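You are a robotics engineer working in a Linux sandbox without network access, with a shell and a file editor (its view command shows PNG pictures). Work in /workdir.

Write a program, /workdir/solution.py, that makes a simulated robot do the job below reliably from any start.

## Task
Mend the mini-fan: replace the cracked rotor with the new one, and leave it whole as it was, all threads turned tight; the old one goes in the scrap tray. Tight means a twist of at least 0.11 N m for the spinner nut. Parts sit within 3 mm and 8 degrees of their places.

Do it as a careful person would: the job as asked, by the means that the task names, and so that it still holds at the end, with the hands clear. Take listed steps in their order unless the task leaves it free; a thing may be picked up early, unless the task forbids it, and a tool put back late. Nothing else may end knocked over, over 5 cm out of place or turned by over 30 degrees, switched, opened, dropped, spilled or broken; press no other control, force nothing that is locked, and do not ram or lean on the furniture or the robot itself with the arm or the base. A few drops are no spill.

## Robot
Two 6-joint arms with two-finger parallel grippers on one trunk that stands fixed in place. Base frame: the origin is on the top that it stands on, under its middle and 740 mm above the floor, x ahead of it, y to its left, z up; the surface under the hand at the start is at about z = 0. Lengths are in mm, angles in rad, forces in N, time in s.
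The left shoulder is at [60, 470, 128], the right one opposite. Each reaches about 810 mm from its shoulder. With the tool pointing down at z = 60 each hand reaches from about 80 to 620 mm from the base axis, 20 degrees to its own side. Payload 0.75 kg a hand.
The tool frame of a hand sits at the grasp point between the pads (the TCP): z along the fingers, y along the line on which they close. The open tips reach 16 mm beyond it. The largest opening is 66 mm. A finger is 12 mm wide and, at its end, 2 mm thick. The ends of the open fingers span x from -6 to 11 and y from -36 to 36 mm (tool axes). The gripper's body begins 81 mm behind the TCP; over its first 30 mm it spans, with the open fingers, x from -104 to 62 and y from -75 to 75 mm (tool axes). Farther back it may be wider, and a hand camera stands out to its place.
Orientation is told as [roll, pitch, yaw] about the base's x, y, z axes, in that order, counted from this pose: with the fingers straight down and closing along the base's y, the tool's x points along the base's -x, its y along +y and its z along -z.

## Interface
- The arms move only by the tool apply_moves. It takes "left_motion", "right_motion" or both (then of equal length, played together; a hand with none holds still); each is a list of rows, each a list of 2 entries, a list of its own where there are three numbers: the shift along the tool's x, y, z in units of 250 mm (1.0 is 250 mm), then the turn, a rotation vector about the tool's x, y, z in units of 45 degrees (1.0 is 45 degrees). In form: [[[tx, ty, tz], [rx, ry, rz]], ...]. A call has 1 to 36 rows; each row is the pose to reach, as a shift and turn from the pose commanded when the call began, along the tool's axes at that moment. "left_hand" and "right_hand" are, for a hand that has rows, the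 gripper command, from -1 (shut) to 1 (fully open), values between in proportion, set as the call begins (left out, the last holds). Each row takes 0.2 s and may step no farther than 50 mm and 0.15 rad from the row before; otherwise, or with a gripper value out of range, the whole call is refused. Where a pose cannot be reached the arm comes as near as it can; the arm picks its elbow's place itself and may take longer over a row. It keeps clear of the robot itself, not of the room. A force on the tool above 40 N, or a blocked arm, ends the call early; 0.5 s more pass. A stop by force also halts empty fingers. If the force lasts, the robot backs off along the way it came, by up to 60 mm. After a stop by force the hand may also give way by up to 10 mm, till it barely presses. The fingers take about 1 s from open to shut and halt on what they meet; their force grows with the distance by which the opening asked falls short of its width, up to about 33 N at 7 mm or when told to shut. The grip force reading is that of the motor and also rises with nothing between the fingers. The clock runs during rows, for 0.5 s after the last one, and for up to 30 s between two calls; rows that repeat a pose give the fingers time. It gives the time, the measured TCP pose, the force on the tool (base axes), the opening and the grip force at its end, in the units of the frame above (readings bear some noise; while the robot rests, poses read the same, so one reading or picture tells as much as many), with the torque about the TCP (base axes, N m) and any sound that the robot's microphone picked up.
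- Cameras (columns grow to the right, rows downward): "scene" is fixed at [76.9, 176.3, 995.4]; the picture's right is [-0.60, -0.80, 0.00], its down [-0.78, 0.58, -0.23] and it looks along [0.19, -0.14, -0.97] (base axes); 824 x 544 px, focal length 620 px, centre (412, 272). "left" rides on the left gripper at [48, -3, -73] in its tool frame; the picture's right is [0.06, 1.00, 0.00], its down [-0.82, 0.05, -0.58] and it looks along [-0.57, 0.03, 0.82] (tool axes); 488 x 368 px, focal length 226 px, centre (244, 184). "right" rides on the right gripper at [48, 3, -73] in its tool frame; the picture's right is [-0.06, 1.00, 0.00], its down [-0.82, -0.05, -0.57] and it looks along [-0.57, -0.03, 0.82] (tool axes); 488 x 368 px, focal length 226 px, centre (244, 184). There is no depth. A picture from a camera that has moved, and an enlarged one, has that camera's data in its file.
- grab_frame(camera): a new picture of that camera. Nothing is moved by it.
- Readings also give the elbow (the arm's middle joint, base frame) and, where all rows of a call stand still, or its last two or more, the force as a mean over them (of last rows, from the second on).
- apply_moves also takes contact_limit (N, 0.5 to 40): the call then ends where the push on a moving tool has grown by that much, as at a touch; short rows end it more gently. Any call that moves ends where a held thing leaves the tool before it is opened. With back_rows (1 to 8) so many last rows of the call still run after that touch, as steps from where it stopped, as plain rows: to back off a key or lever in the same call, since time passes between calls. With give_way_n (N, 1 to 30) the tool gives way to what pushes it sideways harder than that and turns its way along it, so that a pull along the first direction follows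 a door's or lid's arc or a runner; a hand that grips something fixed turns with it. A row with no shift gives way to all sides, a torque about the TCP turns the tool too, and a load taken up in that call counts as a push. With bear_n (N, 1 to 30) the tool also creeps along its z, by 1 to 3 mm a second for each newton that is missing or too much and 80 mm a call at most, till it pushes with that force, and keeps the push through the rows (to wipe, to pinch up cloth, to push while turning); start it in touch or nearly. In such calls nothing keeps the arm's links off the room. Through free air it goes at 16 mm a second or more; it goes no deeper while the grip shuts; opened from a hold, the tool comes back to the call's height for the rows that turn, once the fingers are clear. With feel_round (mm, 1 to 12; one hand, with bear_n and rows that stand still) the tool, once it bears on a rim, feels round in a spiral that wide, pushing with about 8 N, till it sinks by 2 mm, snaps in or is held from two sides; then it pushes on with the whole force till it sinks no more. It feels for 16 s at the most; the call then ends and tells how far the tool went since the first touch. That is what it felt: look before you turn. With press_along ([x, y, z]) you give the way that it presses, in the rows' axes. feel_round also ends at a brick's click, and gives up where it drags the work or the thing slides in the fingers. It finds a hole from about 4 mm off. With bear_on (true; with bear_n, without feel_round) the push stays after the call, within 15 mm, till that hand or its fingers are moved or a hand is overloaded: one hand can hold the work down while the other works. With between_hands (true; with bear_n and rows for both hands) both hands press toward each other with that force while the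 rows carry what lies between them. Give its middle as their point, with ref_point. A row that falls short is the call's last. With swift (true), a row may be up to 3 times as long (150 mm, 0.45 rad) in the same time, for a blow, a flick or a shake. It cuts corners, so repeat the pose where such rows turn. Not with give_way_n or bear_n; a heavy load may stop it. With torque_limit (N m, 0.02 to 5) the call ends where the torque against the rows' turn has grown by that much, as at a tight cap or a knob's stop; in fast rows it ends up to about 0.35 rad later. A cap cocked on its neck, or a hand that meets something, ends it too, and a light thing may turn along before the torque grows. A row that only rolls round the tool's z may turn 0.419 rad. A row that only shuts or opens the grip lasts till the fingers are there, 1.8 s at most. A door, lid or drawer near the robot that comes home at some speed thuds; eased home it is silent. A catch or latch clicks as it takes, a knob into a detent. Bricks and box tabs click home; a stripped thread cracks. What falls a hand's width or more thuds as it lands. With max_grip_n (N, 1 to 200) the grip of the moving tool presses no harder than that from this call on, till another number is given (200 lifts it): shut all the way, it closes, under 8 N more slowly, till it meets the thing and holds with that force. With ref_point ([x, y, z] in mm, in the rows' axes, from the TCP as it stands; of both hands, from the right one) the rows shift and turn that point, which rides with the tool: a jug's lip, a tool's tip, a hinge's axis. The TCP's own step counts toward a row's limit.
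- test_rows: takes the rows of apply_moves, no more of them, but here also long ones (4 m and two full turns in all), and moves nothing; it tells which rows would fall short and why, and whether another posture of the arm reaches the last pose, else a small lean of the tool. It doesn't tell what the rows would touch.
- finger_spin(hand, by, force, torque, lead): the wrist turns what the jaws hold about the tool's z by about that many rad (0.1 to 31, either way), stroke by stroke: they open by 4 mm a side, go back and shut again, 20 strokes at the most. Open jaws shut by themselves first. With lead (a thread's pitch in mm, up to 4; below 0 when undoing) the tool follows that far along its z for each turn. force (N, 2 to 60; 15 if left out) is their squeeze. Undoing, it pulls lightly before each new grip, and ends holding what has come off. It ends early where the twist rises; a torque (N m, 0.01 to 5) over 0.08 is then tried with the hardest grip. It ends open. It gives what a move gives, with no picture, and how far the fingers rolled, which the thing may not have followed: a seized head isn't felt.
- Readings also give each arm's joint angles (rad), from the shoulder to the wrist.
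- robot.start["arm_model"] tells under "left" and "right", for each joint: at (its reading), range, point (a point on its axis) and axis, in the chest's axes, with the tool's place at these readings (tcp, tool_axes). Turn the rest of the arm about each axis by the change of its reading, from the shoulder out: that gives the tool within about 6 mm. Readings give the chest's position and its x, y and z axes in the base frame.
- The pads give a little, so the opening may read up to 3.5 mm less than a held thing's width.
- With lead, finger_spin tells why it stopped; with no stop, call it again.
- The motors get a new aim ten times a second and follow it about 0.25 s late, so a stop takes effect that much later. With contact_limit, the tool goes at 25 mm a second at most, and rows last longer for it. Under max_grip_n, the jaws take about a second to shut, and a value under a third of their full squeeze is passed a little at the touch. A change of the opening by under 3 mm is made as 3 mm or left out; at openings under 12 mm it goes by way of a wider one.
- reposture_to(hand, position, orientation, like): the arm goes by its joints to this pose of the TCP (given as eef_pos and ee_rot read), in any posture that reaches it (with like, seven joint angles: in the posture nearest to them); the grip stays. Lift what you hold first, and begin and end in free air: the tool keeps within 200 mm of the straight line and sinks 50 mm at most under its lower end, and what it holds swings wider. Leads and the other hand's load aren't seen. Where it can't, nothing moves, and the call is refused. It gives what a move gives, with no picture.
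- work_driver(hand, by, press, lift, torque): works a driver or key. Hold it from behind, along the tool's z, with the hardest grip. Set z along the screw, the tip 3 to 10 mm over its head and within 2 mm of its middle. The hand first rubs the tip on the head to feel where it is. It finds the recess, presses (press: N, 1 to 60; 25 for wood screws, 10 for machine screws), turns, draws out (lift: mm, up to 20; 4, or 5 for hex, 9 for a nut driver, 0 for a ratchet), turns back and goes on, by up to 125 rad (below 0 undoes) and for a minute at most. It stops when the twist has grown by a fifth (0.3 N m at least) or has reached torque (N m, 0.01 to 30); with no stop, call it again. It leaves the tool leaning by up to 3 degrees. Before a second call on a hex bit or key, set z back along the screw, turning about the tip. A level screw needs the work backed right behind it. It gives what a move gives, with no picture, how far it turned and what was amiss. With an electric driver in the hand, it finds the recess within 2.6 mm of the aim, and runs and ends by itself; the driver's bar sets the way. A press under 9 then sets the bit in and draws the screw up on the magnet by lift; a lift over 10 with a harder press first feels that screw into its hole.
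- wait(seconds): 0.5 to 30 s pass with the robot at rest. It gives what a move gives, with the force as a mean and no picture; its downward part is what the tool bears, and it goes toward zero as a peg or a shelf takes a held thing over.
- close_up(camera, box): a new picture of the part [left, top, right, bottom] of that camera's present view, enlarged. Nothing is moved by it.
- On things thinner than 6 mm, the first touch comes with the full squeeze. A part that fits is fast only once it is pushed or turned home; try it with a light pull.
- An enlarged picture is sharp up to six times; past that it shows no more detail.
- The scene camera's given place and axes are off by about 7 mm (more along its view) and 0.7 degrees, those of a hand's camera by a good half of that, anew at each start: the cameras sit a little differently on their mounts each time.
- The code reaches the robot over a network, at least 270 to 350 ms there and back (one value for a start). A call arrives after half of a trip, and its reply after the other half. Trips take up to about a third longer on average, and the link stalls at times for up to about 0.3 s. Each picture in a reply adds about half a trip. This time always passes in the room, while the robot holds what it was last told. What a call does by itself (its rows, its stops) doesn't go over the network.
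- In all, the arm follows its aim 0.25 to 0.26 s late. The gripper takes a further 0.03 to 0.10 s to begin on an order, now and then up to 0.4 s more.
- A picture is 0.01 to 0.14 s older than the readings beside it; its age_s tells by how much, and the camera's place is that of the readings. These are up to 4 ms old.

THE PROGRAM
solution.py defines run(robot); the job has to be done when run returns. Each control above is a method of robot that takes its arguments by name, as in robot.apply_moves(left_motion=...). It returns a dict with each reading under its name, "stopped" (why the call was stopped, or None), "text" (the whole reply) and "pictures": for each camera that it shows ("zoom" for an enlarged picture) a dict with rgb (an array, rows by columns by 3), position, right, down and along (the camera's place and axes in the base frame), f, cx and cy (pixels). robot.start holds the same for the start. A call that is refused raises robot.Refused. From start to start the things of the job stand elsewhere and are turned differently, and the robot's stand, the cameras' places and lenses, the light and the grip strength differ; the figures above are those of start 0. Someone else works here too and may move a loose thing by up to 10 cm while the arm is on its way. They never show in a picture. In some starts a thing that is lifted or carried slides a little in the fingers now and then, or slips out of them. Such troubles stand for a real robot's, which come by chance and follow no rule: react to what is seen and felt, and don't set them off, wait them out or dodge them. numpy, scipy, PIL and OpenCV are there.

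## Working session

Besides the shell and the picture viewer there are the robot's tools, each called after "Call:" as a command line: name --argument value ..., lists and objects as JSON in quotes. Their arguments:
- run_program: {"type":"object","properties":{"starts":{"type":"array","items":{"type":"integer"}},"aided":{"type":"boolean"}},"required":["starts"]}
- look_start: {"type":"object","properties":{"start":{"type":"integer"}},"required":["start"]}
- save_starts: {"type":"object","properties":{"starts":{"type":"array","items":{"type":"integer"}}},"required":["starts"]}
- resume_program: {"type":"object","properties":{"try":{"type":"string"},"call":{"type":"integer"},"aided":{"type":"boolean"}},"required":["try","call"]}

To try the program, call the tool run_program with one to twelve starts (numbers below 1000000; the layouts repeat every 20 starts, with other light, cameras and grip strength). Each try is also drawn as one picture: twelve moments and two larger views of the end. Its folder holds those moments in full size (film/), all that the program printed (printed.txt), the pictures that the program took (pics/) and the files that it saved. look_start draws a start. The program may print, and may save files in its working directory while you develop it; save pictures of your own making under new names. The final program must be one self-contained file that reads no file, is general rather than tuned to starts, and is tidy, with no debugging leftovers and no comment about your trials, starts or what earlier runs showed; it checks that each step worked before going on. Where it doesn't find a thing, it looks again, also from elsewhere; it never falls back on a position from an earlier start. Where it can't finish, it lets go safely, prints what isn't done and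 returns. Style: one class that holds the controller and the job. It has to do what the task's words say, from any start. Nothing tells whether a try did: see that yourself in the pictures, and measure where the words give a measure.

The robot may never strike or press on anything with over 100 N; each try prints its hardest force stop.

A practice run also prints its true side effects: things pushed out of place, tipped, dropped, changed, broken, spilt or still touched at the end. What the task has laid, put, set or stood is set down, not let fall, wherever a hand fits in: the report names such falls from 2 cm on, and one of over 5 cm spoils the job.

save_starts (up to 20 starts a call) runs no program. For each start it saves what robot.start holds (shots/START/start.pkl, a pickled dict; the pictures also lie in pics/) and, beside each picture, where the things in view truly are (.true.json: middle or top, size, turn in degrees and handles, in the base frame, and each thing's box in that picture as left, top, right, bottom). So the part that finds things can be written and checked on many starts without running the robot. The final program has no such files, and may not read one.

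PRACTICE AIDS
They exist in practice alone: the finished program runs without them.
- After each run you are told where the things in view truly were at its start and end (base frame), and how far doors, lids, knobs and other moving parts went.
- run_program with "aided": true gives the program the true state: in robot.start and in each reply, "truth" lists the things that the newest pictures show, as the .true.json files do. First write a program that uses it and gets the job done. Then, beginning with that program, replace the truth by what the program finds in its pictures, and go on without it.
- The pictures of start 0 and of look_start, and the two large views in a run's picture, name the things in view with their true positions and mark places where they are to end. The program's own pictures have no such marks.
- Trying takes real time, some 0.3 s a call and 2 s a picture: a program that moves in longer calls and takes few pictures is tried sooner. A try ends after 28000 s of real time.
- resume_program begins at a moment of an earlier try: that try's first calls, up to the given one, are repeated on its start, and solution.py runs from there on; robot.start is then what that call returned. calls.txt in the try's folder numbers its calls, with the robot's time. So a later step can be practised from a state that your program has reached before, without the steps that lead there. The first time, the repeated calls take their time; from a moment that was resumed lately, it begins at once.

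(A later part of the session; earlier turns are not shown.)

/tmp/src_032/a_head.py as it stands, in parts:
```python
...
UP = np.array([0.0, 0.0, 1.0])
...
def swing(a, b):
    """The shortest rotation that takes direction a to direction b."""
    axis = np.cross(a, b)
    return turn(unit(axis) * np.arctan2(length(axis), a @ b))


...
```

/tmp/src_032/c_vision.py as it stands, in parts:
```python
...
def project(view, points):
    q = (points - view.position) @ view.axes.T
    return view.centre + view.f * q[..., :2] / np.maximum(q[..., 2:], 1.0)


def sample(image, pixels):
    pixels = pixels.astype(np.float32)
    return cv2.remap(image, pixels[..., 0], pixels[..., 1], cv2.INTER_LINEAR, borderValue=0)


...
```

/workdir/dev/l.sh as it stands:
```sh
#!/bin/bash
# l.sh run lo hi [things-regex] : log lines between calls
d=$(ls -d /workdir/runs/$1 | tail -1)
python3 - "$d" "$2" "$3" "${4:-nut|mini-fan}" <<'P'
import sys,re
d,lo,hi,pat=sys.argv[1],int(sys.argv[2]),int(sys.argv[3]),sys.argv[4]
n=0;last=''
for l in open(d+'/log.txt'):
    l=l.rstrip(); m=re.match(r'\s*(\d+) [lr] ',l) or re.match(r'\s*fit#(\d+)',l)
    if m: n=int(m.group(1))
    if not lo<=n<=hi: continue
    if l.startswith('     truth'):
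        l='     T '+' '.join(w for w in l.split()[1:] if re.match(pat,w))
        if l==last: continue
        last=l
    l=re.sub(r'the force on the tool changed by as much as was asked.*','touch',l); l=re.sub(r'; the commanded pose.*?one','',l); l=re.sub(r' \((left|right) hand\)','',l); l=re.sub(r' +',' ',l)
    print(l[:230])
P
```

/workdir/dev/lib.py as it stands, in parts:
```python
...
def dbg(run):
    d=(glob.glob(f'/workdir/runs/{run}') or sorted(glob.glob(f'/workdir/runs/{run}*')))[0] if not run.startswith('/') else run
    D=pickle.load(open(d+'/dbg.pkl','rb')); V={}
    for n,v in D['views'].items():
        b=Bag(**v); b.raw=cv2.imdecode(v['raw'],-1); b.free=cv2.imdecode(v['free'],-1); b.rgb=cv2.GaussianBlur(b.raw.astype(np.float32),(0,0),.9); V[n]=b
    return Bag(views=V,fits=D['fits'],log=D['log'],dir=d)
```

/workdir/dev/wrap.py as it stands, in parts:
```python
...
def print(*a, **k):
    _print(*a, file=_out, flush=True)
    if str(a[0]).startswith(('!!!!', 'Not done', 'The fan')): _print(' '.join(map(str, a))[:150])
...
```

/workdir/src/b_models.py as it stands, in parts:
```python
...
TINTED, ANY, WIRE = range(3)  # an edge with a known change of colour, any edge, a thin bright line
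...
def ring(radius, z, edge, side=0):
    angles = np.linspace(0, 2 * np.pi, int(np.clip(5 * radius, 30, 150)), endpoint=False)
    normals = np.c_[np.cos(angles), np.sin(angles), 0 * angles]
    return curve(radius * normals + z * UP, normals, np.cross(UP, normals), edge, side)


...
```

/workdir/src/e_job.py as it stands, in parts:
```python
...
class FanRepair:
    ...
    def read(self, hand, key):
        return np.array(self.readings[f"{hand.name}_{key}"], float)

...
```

Call:
run_program --starts '[35,26,29,24,32,40,43,45,46,38,37,27]' --aided true

```text
start 35: the program ran to its end; ended at 314 s after 150 calls; force stops 0; side effects: none; picture: runs/036_start35/film.png
truly, at the start (base frame, mm): new rotor middle [323.0, 231.0, 20.0], turned 158.0 degrees; brass collar middle [355.0, 40.0, 92.0], turned -90.0 degrees; spinner nut middle [355.0, 40.0, 104.0], turned -90.0 degrees; fan guard middle [355.0, 40.0, 110.0], turned -90.0 degrees; cracked rotor middle [358.0, 40.0, 76.0], turned -90.0 degrees; scrap tray top [355.0, -225.0, 12.0], turned -90.0 degrees; mini-fan middle [355.0, 40.0, 57.0], turned -90.0 degrees; brown project board middle [355.0, 30.0, 11.0], turned -90.0 degrees; scrap tray middle [355.0, -225.0, 22.0], turned -90.0 degrees; leaflet middle [622.0, 32.0, 133.0], turned -90.0 degrees
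truly, at the end (base frame, mm): new rotor middle [323.0, 231.0, 20.0], turned 158.0 degrees; brass collar middle [355.0, 40.0, 92.0], turned -90.0 degrees; spinner nut middle [355.0, 40.0, 104.0], turned -90.0 degrees; fan guard middle [355.0, 40.0, 110.0], turned -90.0 degrees; cracked rotor middle [358.0, 40.0, 76.0], turned -90.0 degrees; scrap tray top [355.0, -225.0, 12.0], turned -90.0 degrees; scrap tray middle [355.0, -225.0, 22.0], turned -90.0 degrees; mini-fan middle [355.0, 40.0, 57.0], turned -90.0 degrees; brown project board middle [355.0, 30.0, 11.0], turned -90.0 degrees; teal t-shirt middle [358.0, 623.0, 44.0], its own corners (two of the hem, then the upper outer ends) [[350.0, 717.0, 4.0], [377.0, 613.0, 2.0], [229.0, 704.0, 12.0], [417.0, 692.0, 1.0]], the middle of its top edge [326.0, 513.0, 4.0], 12% lying open
!!!!  the fan wasn't found @ survey:814
!!!!  the fan wasn't found @ survey:814
!!!!  the fan wasn't found @ survey:814
!!!!  the fan wasn't found @ survey:814
Not done: survey, pass new rotor, steady fan, remove guard, remove nut, remove collar, remove old rotor, fit new rotor, fit collar, fit nut, tighten n

start 26: the program ran to its end; ended at 673 s after 358 calls; force stops 0; side effects: none; picture: runs/036_start26/film.png
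truly, at the start (base frame, mm): new rotor middle [335.0, 219.0, 20.0], turned -135.0 degrees; brass collar middle [305.0, -10.0, 92.0], turned -90.0 degrees; spinner nut middle [305.0, -10.0, 104.0], turned -90.0 degrees; fan guard middle [305.0, -10.0, 110.0], turned -90.0 degrees; cracked rotor middle [308.0, -10.0, 76.0], turned -90.0 degrees; scrap tray top [305.0, -275.0, 12.0], turned -90.0 degrees; mini-fan middle [305.0, -10.0, 57.0], turned -90.0 degrees; scrap tray middle [305.0, -275.0, 22.0], turned -90.0 degrees; brown project board middle [305.0, -20.0, 11.0], turned -90.0 degrees; leaflet middle [564.0, -10.0, 133.0], turned -90.0 degrees
truly, at the end (base frame, mm): new rotor middle [302.0, -7.0, 76.0], turned -155.0 degrees; spinner nut middle [301.0, -4.0, 104.0], turned 175.0 degrees; fan guard middle [301.0, -4.0, 110.0], turned -89.0 degrees; cracked rotor middle [309.0, -273.0, 24.0], turned -82.0 degrees; scrap tray top [305.0, -276.0, 12.0], turned -90.0 degrees; scrap tray middle [305.0, -276.0, 22.0], turned -90.0 degrees; mini-fan middle [301.0, -4.0, 57.0], turned -92.0 degrees; brown project board middle [305.0, -21.0, 11.0], turned -90.0 degrees; teal t-shirt middle [307.0, 573.0, 44.0], its own corners (two of the hem, then the upper outer ends) [[299.0, 667.0, 4.0], [326.0, 563.0, 2.0], [179.0, 654.0, 12.0], [367.0, 642.0, 1.0]], the middle of its top edge [276.0, 463.0, 4.0], 12% lying open
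!!!!  the collar left the fingers @ fit_collar:1192 slide_on:1176 take:882 reach:534 move:515 send:487
The fan is mended, and the cracked rotor lies in the scrap tray.

start 29: the program ran to its end; ended at 699 s after 357 calls; force stops 0; side effects: none; picture: runs/036_start29/film.png
truly, at the start (base frame, mm): new rotor middle [333.0, 249.0, 20.0], turned -46.0 degrees; brass collar middle [305.0, -10.0, 92.0], turned -90.0 degrees; spinner nut middle [305.0, -10.0, 104.0], turned -90.0 degrees; fan guard middle [305.0, -10.0, 110.0], turned -90.0 degrees; cracked rotor middle [308.0, -10.0, 76.0], turned -90.0 degrees; scrap tray top [305.0, -275.0, 12.0], turned -90.0 degrees; mini-fan middle [305.0, -10.0, 57.0], turned -90.0 degrees; brown project board middle [305.0, -20.0, 11.0], turned -90.0 degrees; scrap tray middle [305.0, -275.0, 22.0], turned -90.0 degrees; leaflet middle [567.0, -37.0, 133.0], turned -89.0 degrees
truly, at the end (base frame, mm): new rotor middle [304.0, -5.0, 76.0], turned -28.0 degrees; brass collar middle [302.0, -7.0, 92.0], turned -96.0 degrees; spinner nut middle [302.0, -8.0, 104.0], turned 163.0 degrees; fan guard middle [302.0, -8.0, 110.0], turned -91.0 degrees; cracked rotor middle [308.0, -278.0, 24.0], turned -93.0 degrees; scrap tray top [306.0, -276.0, 12.0], turned -90.0 degrees; scrap tray middle [306.0, -276.0, 22.0], turned -90.0 degrees; teal t-shirt middle [307.0, 573.0, 44.0], its own corners (two of the hem, then the upper outer ends) [[299.0, 667.0, 4.0], [326.0, 563.0, 2.0], [179.0, 654.0, 12.0], [367.0, 642.0, 1.0]], the middle of its top edge [276.0, 463.0, 4.0], 12% lying open; mini-fan middle [302.0, -8.0, 57.0], turned -93.0 degrees; brown project board middle [306.0, -21.0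, 11.0], turned -90.0 degrees
The fan is mended, and the cracked rotor lies in the scrap tray.

start 24: the program ran to its end; ended at 636 s after 343 calls; force stops 0; side effects: none; picture: runs/036_start24/film.png
truly, at the start (base frame, mm): new rotor middle [400.0, 211.0, 20.0], turned -84.0 degrees; brass collar middle [355.0, -10.0, 92.0], turned -90.0 degrees; spinner nut middle [355.0, -10.0, 104.0], turned -90.0 degrees; fan guard middle [355.0, -10.0, 110.0], turned -90.0 degrees; cracked rotor middle [358.0, -10.0, 76.0], turned -90.0 degrees; scrap tray top [355.0, -275.0, 12.0], turned -90.0 degrees; mini-fan middle [355.0, -10.0, 57.0], turned -90.0 degrees; brown project board middle [355.0, -20.0, 11.0], turned -90.0 degrees; scrap tray middle [355.0, -275.0, 22.0], turned -90.0 degrees; leaflet middle [615.0, -20.0, 133.0], turned -90.0 degrees
truly, at the end (base frame, mm): new rotor middle [356.0, -6.0, 76.0], turned -85.0 degrees; brass collar middle [353.0, -7.0, 92.0], turned -94.0 degrees; spinner nut middle [353.0, -7.0, 104.0], turned -125.0 degrees; fan guard middle [353.0, -7.0, 110.0], turned -92.0 degrees; cracked rotor middle [357.0, -277.0, 24.0], turned -93.0 degrees; scrap tray top [356.0, -276.0, 12.0], turned -90.0 degrees; scrap tray middle [356.0, -276.0, 22.0], turned -90.0 degrees; teal t-shirt middle [357.0, 573.0, 44.0], its own corners (two of the hem, then the upper outer ends) [[349.0, 667.0, 4.0], [376.0, 563.0, 2.0], [229.0, 654.0, 12.0], [417.0, 642.0, 1.0]], the middle of its top edge [326.0, 463.0, 4.0], 12% lying open; mini-fan middle [353.0, -7.0, 57.0], turned -95.0 degrees; brown project board middle [356.0, -21.0, 11.0], turned -90.0 degrees
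The fan is mended, and the cracked rotor lies in the scrap tray.

start 32: the program ran to its end; ended at 606 s after 330 calls; force stops 0; side effects: none; picture: runs/036_start32/film.png
truly, at the start (base frame, mm): new rotor middle [378.0, 257.0, 20.0], turned -104.0 degrees; brass collar middle [355.0, 40.0, 92.0], turned -90.0 degrees; spinner nut middle [355.0, 40.0, 104.0], turned -90.0 degrees; fan guard middle [355.0, 40.0, 110.0], turned -90.0 degrees; cracked rotor middle [358.0, 40.0, 76.0], turned -90.0 degrees; scrap tray top [355.0, -225.0, 12.0], turned -90.0 degrees; mini-fan middle [355.0, 40.0, 57.0], turned -90.0 degrees; scrap tray middle [355.0, -225.0, 22.0], turned -90.0 degrees; brown project board middle [355.0, 30.0, 11.0], turned -90.0 degrees; leaflet middle [620.0, 29.0, 133.0], turned -89.0 degrees; teal t-shirt middle [358.0, 623.0, 44.0], its own corners (two of the hem, then the upper outer ends) [[350.0, 717.0, 4.0], [377.0, 613.0, 2.0], [229.0, 704.0, 12.0], [417.0, 692.0, 1.0]], the middle of its top edge [326.0, 513.0, 4.0], 12% lying open
truly, at the end (base frame, mm): new rotor middle [363.0, 37.0, 76.0], turned -105.0 degrees; fan guard middle [359.0, 38.0, 110.0], turned -88.0 degrees; cracked rotor middle [356.0, -220.0, 24.0], turned -93.0 degrees; scrap tray top [356.0, -224.0, 12.0], turned -90.0 degrees; scrap tray middle [356.0, -224.0, 22.0], turned -90.0 degrees; mini-fan middle [359.0, 38.0, 57.0], turned -92.0 degrees; brown project board middle [356.0, 31.0, 11.0], turned -90.0 degrees; teal t-shirt middle [358.0, 623.0, 44.0], its own corners (two of the hem, then the upper outer ends) [[350.0, 717.0, 4.0], [377.0, 613.0, 2.0], [229.0, 704.0, 12.0], [417.0, 692.0, 1.0]], the middle of its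 top edge [326.0, 513.0, 4.0], 12% lying open
The fan is mended, and the cracked rotor lies in the scrap tray.

start 40: the program ran to its end; ended at 603 s after 326 calls; force stops 0; side effects: none; picture: runs/036_start40/film.png
truly, at the start (base frame, mm): new rotor middle [308.0, 278.0, 20.0], turned 173.0 degrees; brass collar middle [355.0, 90.0, 92.0], turned -90.0 degrees; spinner nut middle [355.0, 90.0, 104.0], turned -90.0 degrees; fan guard middle [355.0, 90.0, 110.0], turned -90.0 degrees; cracked rotor middle [358.0, 90.0, 76.0], turned -90.0 degrees; scrap tray top [355.0, -175.0, 12.0], turned -90.0 degrees; mini-fan middle [355.0, 90.0, 57.0], turned -90.0 degrees; brown project board middle [355.0, 80.0, 11.0], turned -90.0 degrees; scrap tray middle [355.0, -175.0, 22.0], turned -90.0 degrees; leaflet middle [615.0, 80.0, 133.0], turned -90.0 degrees
truly, at the end (base frame, mm): new rotor middle [352.0, 89.0, 76.0], turned 176.0 degrees; brass collar middle [352.0, 92.0, 92.0], turned -58.0 degrees; spinner nut middle [352.0, 91.0, 104.0], turned 96.0 degrees; fan guard middle [352.0, 91.0, 110.0], turned -89.0 degrees; cracked rotor middle [346.0, -172.0, 24.0], turned -90.0 degrees; scrap tray top [356.0, -173.0, 12.0], turned -90.0 degrees; scrap tray middle [356.0, -173.0, 22.0], turned -90.0 degrees; mini-fan middle [352.0, 91.0, 57.0], turned -89.0 degrees; brown project board middle [356.0, 82.0, 11.0], turned -90.0 degrees
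The fan is mended, and the cracked rotor lies in the scrap tray.

start 43: the program ran to its end; ended at 328 s after 172 calls; force stops 0; side effects: none; picture: runs/036_start43/film.png
truly, at the start (base frame, mm): new rotor middle [399.0, 274.0, 20.0], turned 93.0 degrees; brass collar middle [355.0, 40.0, 92.0], turned -90.0 degrees; spinner nut middle [355.0, 40.0, 104.0], turned -90.0 degrees; fan guard middle [355.0, 40.0, 110.0], turned -90.0 degrees; cracked rotor middle [358.0, 40.0, 76.0], turned -90.0 degrees; scrap tray top [355.0, -225.0, 12.0], turned -90.0 degrees; mini-fan middle [355.0, 40.0, 57.0], turned -90.0 degrees; scrap tray middle [355.0, -225.0, 22.0], turned -90.0 degrees; brown project board middle [355.0, 30.0, 11.0], turned -90.0 degrees; leaflet middle [615.0, 30.0, 133.0], turned -90.0 degrees
truly, at the end (base frame, mm): new rotor middle [399.0, 275.0, 20.0], turned 93.0 degrees; brass collar middle [232.0, 109.0, 12.0], turned -86.0 degrees; spinner nut middle [234.0, 168.0, 16.0], turned 147.0 degrees; fan guard middle [112.0, 239.0, 21.0], turned -85.0 degrees; cracked rotor middle [358.0, 41.0, 76.0], turned -87.0 degrees; scrap tray top [356.0, -224.0, 12.0], turned -90.0 degrees; scrap tray middle [356.0, -224.0, 22.0], turned -90.0 degrees; mini-fan middle [355.0, 40.0, 57.0], turned -87.0 degrees; brown project board middle [355.0, 31.0, 11.0], turned -90.0 degrees; teal t-shirt middle [357.0, 623.0, 44.0], its own corners (two of the hem, then the upper outer ends) [[349.0, 717.0, 4.0], [376.0, 613.0, 2.0], [229.0, 704.0, 12.0], [417.0, 692.0, 1.0]], the middle of its top edge [326.0, 513.0, 4.0], 12% lying open
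!!!!  the cracked rotor isn't on the shaft @ remove_old_rotor:1140 lift_off:1129 over_shaft:1009 measure_on_fan:1002
!!!!  the cracked rotor isn't on the shaft @ remove_old_rotor:1140 lift_off:1129 over_shaft:1009 measure_on_fan:1002
!!!!  the cracked rotor isn't on the shaft @ remove_old_rotor:1140 lift_off:1129 over_shaft:1009 measure_on_fan:1002
!!!!  the cracked rotor isn't on the shaft @ remove_old_rotor:1140 lift_off:1129 over_shaft:1009 measure_on_fan:1002
Not done: remove old rotor, fit new rotor, fit collar, fit nut, tighten nut, fit guard, clear hands, scrap old rotor, clear hands

start 45: the program ran to its end; ended at 607 s after 326 calls; force stops 0; side effects: none; picture: runs/036_start45/film.png
truly, at the start (base frame, mm): new rotor middle [274.0, 268.0, 20.0], turned 120.0 degrees; brass collar middle [305.0, 40.0, 92.0], turned -90.0 degrees; spinner nut middle [305.0, 40.0, 104.0], turned -90.0 degrees; fan guard middle [305.0, 40.0, 110.0], turned -90.0 degrees; cracked rotor middle [308.0, 40.0, 76.0], turned -90.0 degrees; scrap tray top [305.0, -225.0, 12.0], turned -90.0 degrees; mini-fan middle [305.0, 40.0, 57.0], turned -90.0 degrees; scrap tray middle [305.0, -225.0, 22.0], turned -90.0 degrees; brown project board middle [305.0, 30.0, 11.0], turned -90.0 degrees; leaflet middle [568.0, 16.0, 133.0], turned -90.0 degrees
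truly, at the end (base frame, mm): new rotor middle [305.0, 39.0, 76.0], turned 118.0 degrees; spinner nut middle [308.0, 41.0, 104.0], turned -160.0 degrees; fan guard middle [308.0, 41.0, 110.0], turned -90.0 degrees; cracked rotor middle [314.0, -226.0, 24.0], turned -118.0 degrees; scrap tray top [306.0, -223.0, 12.0], turned -90.0 degrees; scrap tray middle [306.0, -223.0, 22.0], turned -90.0 degrees; mini-fan middle [308.0, 41.0, 57.0], turned -92.0 degrees; brown project board middle [306.0, 32.0, 11.0], turned -90.0 degrees; teal t-shirt middle [307.0, 623.0, 44.0], its own corners (two of the hem, then the upper outer ends) [[299.0, 717.0, 4.0], [326.0, 613.0, 2.0], [179.0, 704.0, 12.0], [367.0, 692.0, 1.0]], the middle of its top edge [276.0, 513.0, 4.0], 12% lying open
The fan is mended, and the cracked rotor lies in the scrap tray.

start 46: the program ran to its end; ended at 699 s after 355 calls; force stops 0; side effects: none; picture: runs/036_start46/film.png
truly, at the start (base frame, mm): new rotor middle [335.0, 219.0, 20.0], turned -135.0 degrees; brass collar middle [305.0, -10.0, 92.0], turned -90.0 degrees; spinner nut middle [305.0, -10.0, 104.0], turned -90.0 degrees; fan guard middle [305.0, -10.0, 110.0], turned -90.0 degrees; cracked rotor middle [308.0, -10.0, 76.0], turned -90.0 degrees; scrap tray top [305.0, -275.0, 12.0], turned -90.0 degrees; mini-fan middle [305.0, -10.0, 57.0], turned -90.0 degrees; brown project board middle [305.0, -20.0, 11.0], turned -90.0 degrees; scrap tray middle [305.0, -275.0, 22.0], turned -90.0 degrees; leaflet middle [564.0, -10.0, 133.0], turned -90.0 degrees
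truly, at the end (base frame, mm): new rotor middle [303.0, -10.0, 76.0], turned -159.0 degrees; brass collar middle [303.0, -7.0, 92.0], turned -100.0 degrees; spinner nut middle [303.0, -7.0, 104.0], turned 175.0 degrees; fan guard middle [303.0, -7.0, 110.0], turned -90.0 degrees; cracked rotor middle [309.0, -274.0, 24.0], turned -90.0 degrees; scrap tray top [306.0, -277.0, 12.0], turned -90.0 degrees; scrap tray middle [306.0, -277.0, 22.0], turned -90.0 degrees; mini-fan middle [303.0, -7.0, 57.0], turned -92.0 degrees; teal t-shirt middle [307.0, 573.0, 44.0], its own corners (two of the hem, then the upper outer ends) [[299.0, 667.0, 4.0], [326.0, 563.0, 2.0], [179.0, 654.0, 12.0], [367.0, 642.0, 1.0]], the middle of its top edge [276.0, 463.0, 4.0], 12% lying open; brown project board middle [306.0, -21.0, 11.0], turned -90.0 degrees
The fan is mended, and the cracked rotor lies in the scrap tray.

start 38: the program ran to its end; ended at 642 s after 342 calls; force stops 0; side effects: none; picture: runs/036_start38/film.png
truly, at the start (base frame, mm): new rotor middle [511.0, 439.0, 18.0], turned -16.0 degrees; spinner nut middle [355.0, 140.0, 104.0], turned -90.0 degrees; fan guard middle [355.0, 140.0, 110.0], turned -90.0 degrees; cracked rotor middle [358.0, 140.0, 76.0], turned -90.0 degrees; scrap tray top [355.0, -125.0, 12.0], turned -90.0 degrees; scrap tray middle [355.0, -125.0, 22.0], turned -90.0 degrees; mini-fan middle [355.0, 140.0, 57.0], turned -90.0 degrees; brown project board middle [355.0, 130.0, 11.0], turned -90.0 degrees; teal t-shirt middle [358.0, 723.0, 44.0], its own corners (two of the hem, then the upper outer ends) [[350.0, 817.0, 4.0], [377.0, 713.0, 2.0], [229.0, 804.0, 12.0], [417.0, 792.0, 1.0]], the middle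 of its top edge [326.0, 613.0, 4.0], 12% lying open; leaflet middle [615.0, 130.0, 133.0], turned -90.0 degrees
truly, at the end (base frame, mm): new rotor middle [356.0, 140.0, 76.0], turned -4.0 degrees; fan guard middle [356.0, 137.0, 110.0], turned -107.0 degrees; cracked rotor middle [364.0, -125.0, 24.0], turned -92.0 degrees; scrap tray top [356.0, -123.0, 12.0], turned -90.0 degrees; mini-fan middle [356.0, 137.0, 57.0], turned -92.0 degrees; brown project board middle [356.0, 131.0, 11.0], turned -90.0 degrees; scrap tray middle [356.0, -123.0, 22.0], turned -90.0 degrees
The fan is mended, and the cracked rotor lies in the scrap tray.

start 37: the program ran to its end; ended at 650 s after 350 calls; force stops 0; side effects: none; picture: runs/036_start37/film.png
truly, at the start (base frame, mm): new rotor middle [347.0, 209.0, 20.0], turned -177.0 degrees; brass collar middle [355.0, 40.0, 92.0], turned -90.0 degrees; spinner nut middle [355.0, 40.0, 104.0], turned -90.0 degrees; fan guard middle [355.0, 40.0, 110.0], turned -90.0 degrees; cracked rotor middle [358.0, 40.0, 76.0], turned -90.0 degrees; scrap tray top [355.0, -225.0, 12.0], turned -90.0 degrees; mini-fan middle [355.0, 40.0, 57.0], turned -90.0 degrees; brown project board middle [355.0, 30.0, 11.0], turned -90.0 degrees; scrap tray middle [355.0, -225.0, 22.0], turned -90.0 degrees; leaflet middle [615.0, 30.0, 133.0], turned -90.0 degrees
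truly, at the end (base frame, mm): new rotor middle [358.0, 36.0, 76.0], turned -177.0 degrees; fan guard middle [358.0, 39.0, 110.0], turned -87.0 degrees; cracked rotor middle [365.0, -221.0, 24.0], turned -76.0 degrees; scrap tray top [356.0, -223.0, 12.0], turned -90.0 degrees; scrap tray middle [356.0, -223.0, 22.0], turned -90.0 degrees; mini-fan middle [358.0, 39.0, 57.0], turned -90.0 degrees; brown project board middle [356.0, 32.0, 11.0], turned -90.0 degrees; teal t-shirt middle [357.0, 623.0, 44.0], its own corners (two of the hem, then the upper outer ends) [[349.0, 717.0, 4.0], [376.0, 613.0, 2.0], [229.0, 704.0, 12.0], [417.0, 692.0, 1.0]], the middle of its top edge [326.0, 513.0, 4.0], 12% lying open
!!!!  the cracked rotor left the fingers @ remove_old_rotor:1140 lift_off:1131 reach:534 move:515 send:487
The fan is mended, and the cracked rotor lies in the scrap tray.

start 27: the program ran to its end; ended at 591 s after 324 calls; force stops 0; side effects: none; picture: runs/036_start27/film.png
truly, at the start (base frame, mm): new rotor middle [320.0, 324.0, 20.0], turned 103.0 degrees; brass collar middle [355.0, 140.0, 92.0], turned -90.0 degrees; spinner nut middle [355.0, 140.0, 104.0], turned -90.0 degrees; fan guard middle [355.0, 140.0, 110.0], turned -90.0 degrees; cracked rotor middle [358.0, 140.0, 76.0], turned -90.0 degrees; scrap tray top [355.0, -125.0, 12.0], turned -90.0 degrees; scrap tray middle [355.0, -125.0, 22.0], turned -90.0 degrees; mini-fan middle [355.0, 140.0, 57.0], turned -90.0 degrees; brown project board middle [355.0, 130.0, 11.0], turned -90.0 degrees; leaflet middle [615.0, 130.0, 133.0], turned -90.0 degrees
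truly, at the end (base frame, mm): new rotor middle [352.0, 136.0, 76.0], turned 101.0 degrees; spinner nut middle [355.0, 137.0, 104.0], turned 130.0 degrees; fan guard middle [355.0, 137.0, 110.0], turned -90.0 degrees; cracked rotor middle [351.0, -125.0, 24.0], turned -89.0 degrees; scrap tray top [356.0, -124.0, 12.0], turned -90.0 degrees; mini-fan middle [355.0, 137.0, 57.0], turned -90.0 degrees; scrap tray middle [356.0, -124.0, 22.0], turned -90.0 degrees; brown project board middle [356.0, 131.0, 11.0], turned -90.0 degrees
The fan is mended, and the cracked rotor lies in the scrap tray.
```

```bash
cd /workdir && cat dev/show.py; dev/l.sh 036_start35 1 24 'mini' | cut -c1-150; echo; grep -n "====" runs/036_start43/log.txt | tr '\n' ' '; echo; awk '/==== remove_old_rotor/{c++} c==1' runs/036_start43/log.txt | cut -c1-170 | grep -v truth | head -20
```

```text
exec(open('/workdir/dev/lib.py').read())
D=dbg(sys.argv[1]); k=float(sys.argv[2]); ims=[]; ns=[]
for a in sys.argv[3:]:
    lo,hi=(map(int,a.split('-')) if '-' in a else (int(a),int(a))); ns+=[n for n in D.views if lo<=n<=hi]
for n in ns:
    v=D.views[n]; F=[f for f in D.fits if f['n']==n and f['name']!='fingers']; kk=k*488/v.rgb.shape[1]
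    if F: f=max(F,key=lambda f:f['score']); ims.append(draw(v,globals()[f['name']],f['pos'],f['axis'],kk,f"{n} {f['name']} {f['score']:.2f}"))
    else: ims.append(draw(v,k=kk,text=str(n)))
sheet(ims,min(len(ims),int(1960/(488*k))))
 1 l move<reach<calibrate p=[129.7 291.9 204.5] e=[-0.3 1.9 4.5] q6=1.21 F=[ 1.6 -2.6 1.5] Mz=-0.05 gap=66.0
 T mini-fan[355,40,57]y-90t0
 fit#2 fingers s=0.88/100 pos=[128.6 287.9 208.5] d=[-0.9 -3.6 3.4] ax=[ 1. -1.1] tool=[ 0.9 -3.7 -3.4] lean=[0. 0.2]
 3 r move<reach<calibrate p=[ 128.8 -291.3 202.8] e=[-1.2 -1.3 2.8] q6=1.21 F=[0.8 2.5 1.7] Mz=-0.02 gap=66.0
 fit#4 fingers s=0.99/116 pos=[ 128.9 -290.1 206.3] d=[-0.3 1.4 3.4] ax=[0.6 1.3] tool=[ 0.2 1.5 -3.4] lean=[0.1 0. ]
 6 l move<reach<travel p=[258.8 187.4 224. ] e=[-1.2 -2.6 -6. ] q6=0.95 F=[-2.5 2.8 -2.6] Mz=0.02 gap=66.0
 8 l move<reach<travel p=[129.6 291.1 203.3] e=[-0.4 1.1 3.3] q6=1.20 F=[ 1.7 -2.1 1.1] Mz=-0.02 gap=66.0
 9 r move<reach<travel p=[ 259.2 -189.3 225.3] e=[-0.8 0.7 -4.7] q6=0.95 F=[-2.5 -2.9 -2.7] Mz=-0.06 gap=66.0
 11 r move<reach<travel p=[ 128.4 -289.2 202.9] e=[-1.6 0.8 2.9] q6=1.22 F=[1.9 2.3 1.5] Mz=-0.01 gap=66.0
 fit#7 GUARD s=0.14/82 pos=[259.9 189. 128.5] d=[-6.2 -0.3 -2.5] ax=[1.6 3.9] tool=[-2.4 0.6 96.2] lean=[-0.9 4.8]
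 fit#7 GUARD s=0.15/90 pos=[501.6 210. 130.1] d=[-5.6 -2.2 -0.9] ax=[-9.7 -0.2] tool=[-244. 23.1 92.2] lean=[10.4 0.6]
 fit#7 GUARD s=0.21/123 pos=[570.8 68.2 132.2] d=[-2.7 -5.3 1.2] ax=[2.4 0. ] tool=[-314. -118.2 87. ] lean=[-1.7 0.9]
 fit#10 GUARD s=0.18/99 pos=[ 293.2 -219.7 141.7] d=[-0.7 -5.1 10.7] ax=[-6.1 4.5] tool=[-34.2 -29.2 83.7] lean=[6.6 3.7]
 fit#10 GUARD s=0.34/195 pos=[ 485.4 -117.6 130.9] d=[-0.1 5.4 -0.1] ax=[-1.5 1.7] tool=[-227.3 71.7 91.5] lean=[2. 0.9]
 fit#10 GUARD s=0.23/138 pos=[ 502.9 -133.5 134.8] d=[-0.7 5.2 3.8] ax=[7.4 2.6] tool=[-244.6 55.7 87.6] lean=[-7. 1.8]
 12 l move<reach<travel p=[130.9 89.3 222.3] e=[ 0.9 -0.7 -7.7] q6=1.39 F=[-1.3 4.9 -2.1] Mz=-0.04 gap=66.0
 14 l move<reach<travel p=[130.2 290.6 202.8] e=[0.2 0.6 2.8] q6=1.19 F=[ 1.8 -1.9 1.4] Mz=0.03 gap=66.0
 15 r move<reach<travel p=[130.3 -89.8 224. ] e=[ 0.3 0.2 -6. ] q6=1.38 F=[-1. -4.1 -2.1] Mz=0.03 gap=66.0
 17 r move<reach<travel p=[ 129. -289.6 202. ] e=[-1. 0.4 2. ] q6=1.19 F=[0.2 2.3 1.1] Mz=-0.01 gap=66.0
 fit#13 GUARD s=0.36/212 pos=[343.1 35.1 131.9] d=[-0.1 1.3 0.9] ax=[-0.2 3.6] tool=[-212. -55.6 90.5] lean=[-0. 4.6]
 fit#13 GUARD s=0.30/179 pos=[326.8 41.5 141.5] d=[ 5.2 -1.9 10.5] ax=[-2.5 0. ] tool=[-195.7 -49. 81. ] lean=[2.2 1.1]
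 fit#13 GUARD s=0.25/141 pos=[286.1 44.8 129.4] d=[-6.5 7.4 -1.6] ax=[-0.3 -3.7] tool=[-155. -45.9 93. ] lean=[ 0. -2.6]
 fit#16 GUARD s=0.41/145 pos=[337.1 36.4 128.7] d=[ 4.7 -1. -2.3] ax=[ 0.9 -3.8] tool=[-207.5 127.7 91.6] lean=[-0.6 -5. ]
 fit#16 GUARD s=0.21/124 pos=[501.5 19.1 131.3] d=[-3.3 5.8 0.3] ax=[ 0.3 -1.1] tool=[-371.9 109.9 88.5] lean=[ 0. -2.2]
 fit#16 GUARD s=0.29/169 pos=[421.8 -89.6 136.8] d=[ 0.2 -6.4 5.8] ax=[-5. 4.5] tool=[-291.9 1.4 85.5] lean=[5.3 3.4]
 18 l move<reach<travel p=[131.1 289.8 227.4] e=[ 1.1 -0.2 -2.6] q6=1.20 F=[-0.3 1.1 -3.1] Mz=0.01 gap=66.0
 20 l move<reach<travel p=[130.5 289.2 203.3] e=[ 0.5 -0.8 3.3] q6=1.21 F=[ 1.2 -1.4 1.6] Mz=-0.01 gap=66.0
 21 r move<reach<travel p=[ 131.1 -291. 226.8] e=[ 1.1 -1. -3.2] q6=1.21 F=[-1. -2.7 -2.8] Mz=0.0 gap=66.0
 23 r move<reach<travel p=[ 130. -289.4 203.5] e=[0. 0.6 3.5] q6=1.19 F=[1.4 2.6 1.8] Mz=0.0 gap=66.0
 fit#19 GUARD s=0.18/78 pos=[211.8 225.1 127.4] d=[-6.1 -4. -3.6] ax=[ 6.5 -0.3] tool=[-81.1 -66. 99.4] lean=[-6.2 0.3]
 fit#19 GUARD s=0.16/82 pos=[228.6 242.6 128.5] d=[-5. -5.8 -2.5] ax=[ 7.3 -0.7] tool=[-98. -48.5 98.4] lean=[-7. -0.]
 fit#19 GUARD s=0.19/112 pos=[482.7 228.3 131.2] d=[-1.6 -0.7 0.2] ax=[-3.5 3. ] tool=[-352. -63.3 94.3] lean=[3.8 3.7]
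 fit#22 GUARD s=0.21/107 pos=[ 252. -247.4 134.3] d=[-2. 2.1 3.3] ax=[-4. -7.] tool=[-119.8 46.6 92. ] lean=[ 3.8 -7.8]
 fit#22 GUARD s=0.16/90 pos=[ 300.6 -245.2 134.2] d=[0.7 3.2 3.2] ax=[ 2.8 -5.3] tool=[-168.3 49.5 92.2] lean=[-3. -6.]
 fit#22 GUARD s=0.17/94 pos=[ 429.6 -187.9 127.1] d=[-2.9 1.3 -3.9] ax=[3.4 0.4] tool=[-296.6 108.4 98.9] lean=[-3.6 -0.3]
 24 l move<reach<travel p=[319.7 339.9 224.5] e=[-0.3 -0.1 -5.5] q6=0.46 F=[-3.7 0.2 -1.8] Mz=0.02 gap=66.0

1:==== survey from call 0 t=0.0 41:==== pass_new_rotor from call 23 t=47.8 42:==== steady_fan from call 23 t=47.8 58:==== remove_guard from call 34 t=70.4 82:==== remove_nut from call 54 t=104.9 156:==== remove_collar from call 118 t=236.1 179:==== remove_old_rotor from call 137 t=269.1 192:==== remove_old_rotor from call 145 t=281.4 204:==== remove_old_rotor from call 152 t=290.8 216:==== remove_old_rotor from call 159 t=300.0 
==== remove_old_rotor from call 137 t=269.1
138 l move<reach<travel p=[233.5 106.3 129.7] e=[ 0.1  0.3 -1. ] q6=1.18 F=[-0.7  1.1 -2.2] Mz=0.01 gap=37.6   
139 l move<reach<travel p=[354.6  36.4 130.7] e=[-0.3 -0.7 -0. ] q6=1.00 F=[-3.6  6.4 -2.1] Mz=-0.02 gap=51.8   
     fit#140 RIM s=1.00/166 pos=[355.   36.2  90. ] d=[ 0.1 -0.9 -0.1] ax=[0.1 0. ] tool=[-0.1 -1.2 40.4] lean=[0.2 0.7]
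     fit#141 HUB s=0.93/197 pos=[355.2  36.5  84.6] d=[0.1 0.3 0. ] ax=[0.2 0. ] tool=[-0.1 -0.8 45.8] lean=[0.  0.7]
!!!!  the cracked rotor isn't on the shaft @ remove_old_rotor:1140 lift_off:1129 over_shaft:1009 measure_on_fan:1002
remove_old_rotor: the cracked rotor isn't on the shaft
142 l move<back_off<recover p=[355.5  36.7 130.7] e=[0.9 0.3 0. ] q6=1.00 F=[-1.4  1.3  0.7] Mz=-0.02 gap=63.7   
143 l move<reach<back_off p=[356.   35.3 173.8] e=[ 0.5 -0.8 -1.9] q6=0.99 F=[-4.   6.4 -2.6] Mz=0.01 gap=63.7   
144 r set_gap<ease_hold<recover p=[365.3 -54.2  80.7] q6=-2.06 F=[ 0.3  0.1 -0.6] Mz=-0.02 gap=30.4   
145 r set_gap<ease_hold<recover p=[365.4 -54.1  80.9] q6=-2.07 F=[-0.6 -1.4  0.5] Mz=0.03 gap=21.4   
```

```bash
cd /workdir && python3 dev/show.py 036_start35 1.0 7 10 13 16 && cp /tmp/v.png /tmp/v1.png && python3 dev/show.py 036_start43 1.3 140 141; sed -n '/def dbg/,$p' dev/lib.py
```

```text
def dbg(run):
    d=(glob.glob(f'/workdir/runs/{run}') or sorted(glob.glob(f'/workdir/runs/{run}*')))[0] if not run.startswith('/') else run
    D=pickle.load(open(d+'/dbg.pkl','rb')); V={}
    for n,v in D['views'].items():
        b=Bag(**v); b.raw=cv2.imdecode(v['raw'],-1); b.free=cv2.imdecode(v['free'],-1); b.rgb=cv2.GaussianBlur(b.raw.astype(np.float32),(0,0),.9); V[n]=b
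    return Bag(views=V,fits=D['fits'],log=D['log'],dir=d)
```

View /tmp/v1.png

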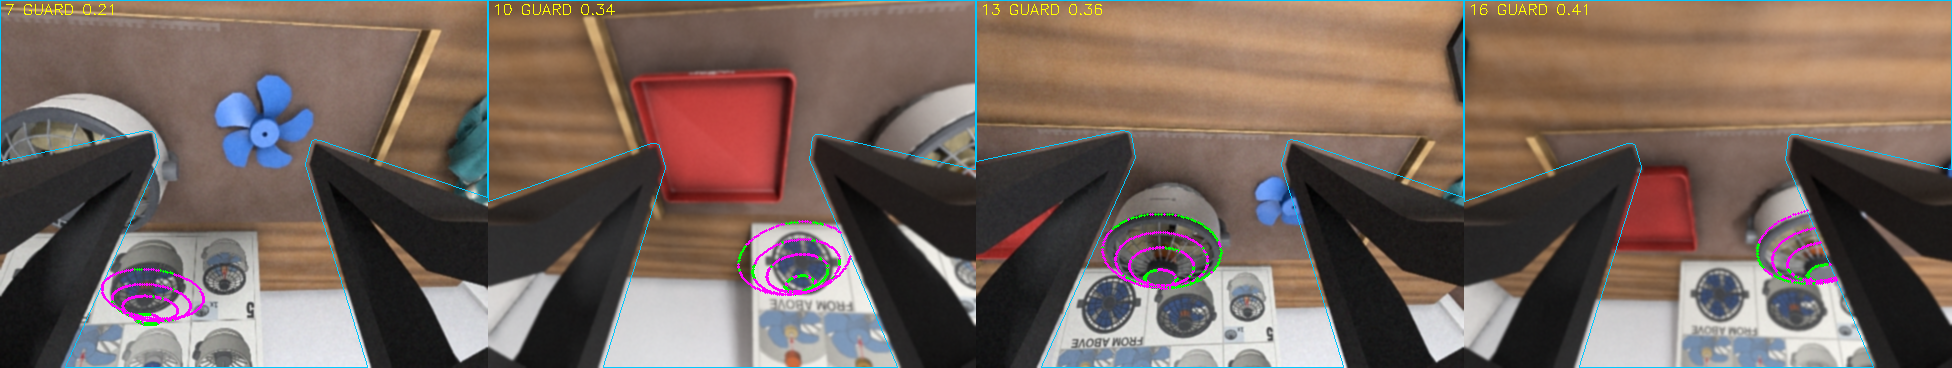

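View /tmp/v.png

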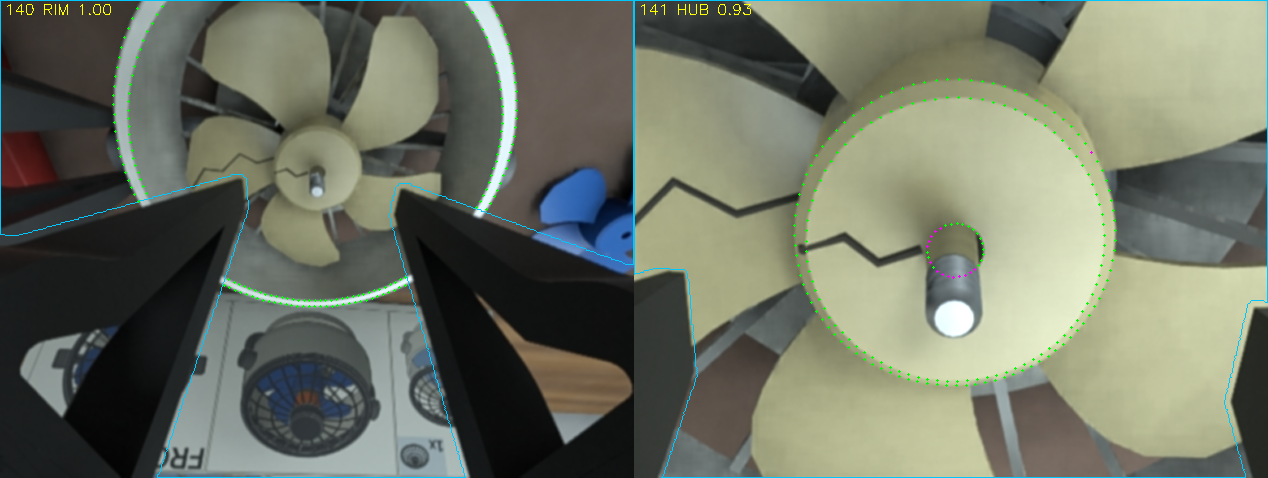

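```bash
cd /workdir && cat > dev/colours.py <<'E'
exec(open('/workdir/dev/lib.py').read())
np.set_printoptions(precision=2,suppress=True,linewidth=220)
def hs(rgb):
    h=cv2.cvtColor(np.float32(rgb)[None,None]/255,cv2.COLOR_RGB2HSV)[0,0]; return h
rows=[]
for d in sorted(sum([glob.glob(f'/workdir/runs/{p}*') for p in sys.argv[1:]],[])):
    D=dbg(d); cam={n:k.get('camera') for n,c,k,r in D.log if c in('grab_frame','close_up')}
    C={}
    for f in D.fits:
        if f['score']<.8: continue
        v=D.views[f['n']]; h=cam[f['n']]
        if f['name']=='fingers':
            m=cv2.erode((v.rgb.max(2)<70).astype(np.uint8),np.ones((9,9),np.uint8))>0
            C.setdefault((h,'fing'),[]).append(np.median(v.rgb[m],0)); continue
        r={'HUB':12.5,'NUT':9.9,'COLLAR':8.6,'RIM':74.5,'GUARD':12}.get(f['name'])
        if not r: continue
        px=project(v,f['pos']+ring(r,0,ANY)['point']@swing(UP,f['axis']).T); ok=sample(v.free,px[None])[0]>0
        if ok.sum()<10: continue
        c=np.median(sample(v.rgb,px[None])[0][ok],0); n=f['name']
        if n=='HUB': n='blue' if c[2]>c[0]*1.2 else 'tan'
        C.setdefault((h,n),[]).append(c)
    for h in('left','right'):
        if (h,'tan') not in C and (h,'blue') not in C: continue
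        o=f"{d.split('/')[-1][4:]:8s}{h[0]}"
        for n in('fing','GUARD','RIM'):
            if (h,n) in C: c=np.median(C[h,n],0); o+=f' {n[:3]} {c[0]/c[1]:.2f},{c[2]/c[1]:.2f},{c[1]:3.0f}'
            else: o+=' '*18
        for n in('tan','COLLAR','NUT','blue'):
            if (h,n) in C: a=np.array([hs(c) for c in C[h,n]]); o+=f' |{n[:3]} {a[:,0].min():3.0f}-{a[:,0].max():3.0f} {a[:,1].min():.2f}-{a[:,1].max():.2f}'
            else: o+=' '*23
        print(o); rows.append((d,h,{n:C[hh,n] for hh,n in C if hh==h}))
pickle.dump(rows,open('/tmp/colours.pkl','wb'))
E
python3 dev/colours.py 030 031 032 036
```

```text
start1  l fin 1.06,0.93, 26 GUA 0.97,1.02, 78 RIM 0.99,0.95,212 |tan  47- 48 0.27-0.28 |COL  43- 44 0.72-0.75 |NUT  21- 27 0.74-0.79 |blu 215-217 0.55-0.61
start1  r fin 1.16,0.88, 36                                     |tan  48- 49 0.26-0.27                                                                     
start16 l fin 1.07,0.99, 27                                                                                                          |blu 219-219 0.49-0.53
start18 l fin 1.03,0.95, 29 GUA 0.95,1.03, 80 RIM 0.98,0.96,213 |tan  51- 51 0.24-0.24 |COL  44- 46 0.70-0.74 |NUT  22- 27 0.74-0.77 |blu 215-217 0.59-0.64
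start18 r fin 1.16,0.92, 31                                     |tan  45- 46 0.30-0.32                                                                     
start4  l fin 1.25,0.84, 30                                                                                                          |blu 219-222 0.37-0.39
start12 l fin 1.13,0.89, 35 GUA 1.03,0.98, 93 RIM 1.03,0.94,243 |tan  41- 41 0.33-0.33 |COL  41- 48 0.69-0.75 |NUT  21- 31 0.67-0.78 |blu 215-217 0.49-0.56
start16 l fin 1.07,0.99, 27                                                                                                          |blu 219-220 0.49-0.55
start16 r fin 1.27,0.92, 28 GUA 0.95,1.04, 79 RIM 0.99,1.00,248 |tan  49- 51 0.24-0.27 |COL  43- 45 0.72-0.76 |NUT  23- 26 0.71-0.75 |blu 217-218 0.54-0.61
start4  l fin 1.25,0.84, 30                                                                                                          |blu 220-222 0.37-0.39
start4  r fin 1.45,0.90, 27 GUA 1.04,1.01, 87 RIM 1.02,0.99,240 |tan  38- 38 0.31-0.31 |COL  39- 41 0.73-0.78 |NUT  21- 25 0.71-0.79 |blu 220-220 0.49-0.51
start7  l fin 1.06,0.95, 24 GUA 0.96,1.04, 79 RIM 0.99,0.97,220 |tan  48- 48 0.24-0.24 |COL  43- 47 0.65-0.74 |NUT  23- 26 0.74-0.78 |blu 217-217 0.55-0.59
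start7  r fin 1.22,0.93, 26                                     |tan  52- 53 0.24-0.28                                                                     
start20 l fin 1.07,0.91, 35 GUA 0.98,0.98, 89 RIM 1.00,0.95,241 |tan  46- 47 0.29-0.29 |COL  43- 44 0.74-0.75 |NUT  22- 27 0.72-0.78 |blu 215-216 0.47-0.55
start20 r fin 1.21,0.82, 21                                     |tan  42- 42 0.33-0.37                                                                     
start22 l fin 1.07,0.94, 30 GUA 0.98,1.01, 86 RIM 1.00,0.99,248 |tan  45- 46 0.26-0.27 |COL  43- 47 0.71-0.74 |NUT  23- 25 0.74-0.84 |blu 217-219 0.47-0.55
start22 r fin 1.25,0.91, 28                                     |tan  40- 41 0.31-0.34                                                                     
start23 l fin 1.09,0.93, 29 GUA 0.98,1.02, 89 RIM 1.00,0.99,250 |tan  45- 46 0.26-0.27 |COL  43- 55 0.60-0.73 |NUT  23- 27 0.73-0.83 |blu 218-218 0.49-0.55
start23 r fin 1.29,0.87, 33                                     |tan  43- 44 0.28-0.34                                                                     
start25 l fin 1.02,1.03, 32 GUA 0.95,1.09, 92 RIM 0.97,1.01,240 |tan  48- 49 0.20-0.23 |COL  44- 48 0.61-0.71 |NUT  22- 27 0.63-0.74 |blu 217-218 0.57-0.62
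start25 r fin 1.10,1.02, 33                                     |tan  44- 45 0.24-0.27                                                                     
start26 l fin 1.05,1.02, 31                                                                                                          |blu 219-219 0.59-0.59
start26 r fin 0.99,1.05, 52 GUA 0.95,1.09,116 RIM 1.00,1.00,254 |tan  48- 49 0.20-0.24 |COL  43- 46 0.68-0.72 |NUT  24- 31 0.68-0.73 |blu 217-217 0.63-0.65
start28 l fin 1.12,0.91, 25 GUA 1.01,1.01, 76 RIM 1.03,0.96,223 |tan  41- 42 0.28-0.29 |COL  42- 44 0.70-0.75 |NUT  22- 24 0.75-0.83 |blu 218-219 0.46-0.54
start28 r fin 1.36,0.92, 22                                     |tan  41- 42 0.28-0.34                                                                     
start29 l fin 1.13,0.93, 28                                                                                                          |blu 218-218 0.56-0.56
start29 r fin 1.04,1.00, 36 GUA 0.97,1.05, 89 RIM 1.00,0.98,242 |tan  46- 47 0.25-0.29 |COL  42- 43 0.73-0.76 |NUT  23- 25 0.71-0.78 |blu 217-218 0.58-0.63
start30 l fin 1.06,0.98, 30 GUA 0.98,1.04, 74 RIM 1.01,0.98,222 |tan  45- 45 0.25-0.25 |COL  42- 43 0.72-0.73 |NUT  22- 25 0.73-0.78 |blu 218-219 0.52-0.58
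start30 r fin 1.24,0.93, 29                                     |tan  46- 47 0.24-0.28                                                                     
start31 l fin 1.11,0.92, 24                                                                                                          |blu 218-220 0.50-0.51
start31 r fin 1.31,0.88, 31 GUA 1.01,0.99, 87 RIM 1.00,0.99,251 |tan  44- 44 0.31-0.31 |COL  40- 42 0.75-0.78 |NUT  21- 25 0.74-0.79 |blu 216-218 0.49-0.58
start33 l fin 1.10,0.93, 25 GUA 1.00,1.01, 73 RIM 1.02,0.96,205 |tan  43- 43 0.29-0.29 |COL  42- 43 0.73-0.75 |NUT  22- 25 0.76-0.80 |blu 217-218 0.50-0.56
start33 r fin 1.18,0.88, 27                                     |tan  49- 49 0.23-0.23                                                                     
start34 l fin 1.15,0.92, 21 GUA 1.04,0.99, 64 RIM 1.06,0.94,189 |tan  39- 39 0.34-0.34 |COL  40- 41 0.73-0.78 |NUT  22- 23 0.77-0.87 |blu 219-221 0.47-0.54
start34 r fin 1.38,0.84, 19                                     |tan  44- 44 0.32-0.32                                                                     
start24 l fin 1.10,0.96, 31                                                                                                          |blu 218-219 0.49-0.57
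start24 r fin 1.08,0.99, 32 GUA 1.01,1.04, 82 RIM 1.03,0.98,234 |tan  40- 40 0.28-0.28 |COL  40- 41 0.74-0.76 |NUT  23- 25 0.73-0.79 |blu 218-219 0.54-0.63
start26 l fin 1.05,1.02, 31                                                                                                          |blu 218-218 0.59-0.59
start26 r fin 0.99,1.05, 52 GUA 0.95,1.10,108 RIM 1.00,1.00,254 |tan  48- 49 0.20-0.24 |COL  44- 49 0.66-0.70 |NUT  23- 32 0.62-0.75 |blu 216-217 0.62-0.63
start27 l fin 1.08,0.96, 29 GUA 0.97,1.02, 80 RIM 1.00,0.96,230 |tan  47- 47 0.26-0.28 |COL  44- 44 0.74-0.74 |NUT  24- 28 0.76-0.78 |blu 216-217 0.54-0.61
start27 r fin 1.04,0.97, 27                                     |tan  50- 50 0.24-0.26                                                                     
start29 l fin 1.13,0.93, 28                                                                                                          |blu 218-218 0.55-0.55
start29 r fin 1.04,0.99, 36 GUA 0.97,1.05, 87 RIM 1.00,0.98,233 |tan  46- 47 0.26-0.28 |COL  42- 43 0.73-0.74 |NUT  23- 25 0.71-0.78 |blu 217-218 0.58-0.63
start32 l fin 1.09,0.94, 20 GUA 0.99,1.03, 53 RIM 1.00,0.98,178 |tan  45- 45 0.27-0.27 |COL  43- 43 0.74-0.75 |NUT  23- 25 0.76-0.83 |blu 218-219 0.51-0.58
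start32 r fin 1.17,0.91, 32                                     |tan  48- 49 0.24-0.25                                                                     
start37 l fin 1.08,0.93, 28 GUA 1.00,0.98, 79 RIM 1.03,0.92,228 |tan  44- 45 0.32-0.33 |COL  42- 42 0.76-0.76 |NUT  21- 25 0.74-0.80 |blu 216-217 0.51-0.56
start37 r fin 1.13,0.90, 36                                     |tan  43- 44 0.29-0.35                                                                     
start38 l fin 1.07,0.97, 27 GUA 0.99,1.03, 72 RIM 1.01,0.97,205 |tan  44- 44 0.27-0.27 |COL  42- 43 0.73-0.74 |NUT  22- 24 0.75-0.81 |blu 217-219 0.53-0.61
start38 r fin 1.13,0.95, 29                                     |tan  45- 45 0.28-0.28                                                                     
start40 l fin 1.09,0.95, 31 GUA 1.00,1.03, 81 RIM 1.02,0.97,218 |tan  43- 43 0.28-0.28 |COL  42- 43 0.74-0.75 |NUT  23- 26 0.73-0.83 |blu 217-218 0.54-0.58
start40 r fin 1.03,0.97, 27                                     |tan  48- 48 0.26-0.26                                                                     
start43 l fin 0.97,0.99, 26 GUA 0.90,1.07, 75 RIM 0.92,1.01,235 |tan  66- 68 0.17-0.18 |COL  48- 48 0.68-0.69 |NUT  25- 26 0.69-0.80                       
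start45 l fin 1.04,1.00, 35 GUA 0.98,1.04, 89 RIM 0.97,1.00,238 |tan  45- 47 0.22-0.23 |COL  44- 56 0.45-0.72 |NUT  23- 27 0.65-0.75 |blu 217-218 0.50-0.57
start45 r fin 1.04,0.98, 42                                     |tan  44- 50 0.19-0.28                                                                     
start46 l fin 1.13,0.92, 20                                                                                                          |blu 219-221 0.47-0.49
start46 r fin 1.15,0.98, 32 GUA 1.00,1.06, 77 RIM 1.01,1.00,219 |tan  41- 41 0.25-0.25 |COL  42- 43 0.69-0.74 |NUT  21- 24 0.72-0.77 |blu 220-220 0.52-0.55
```

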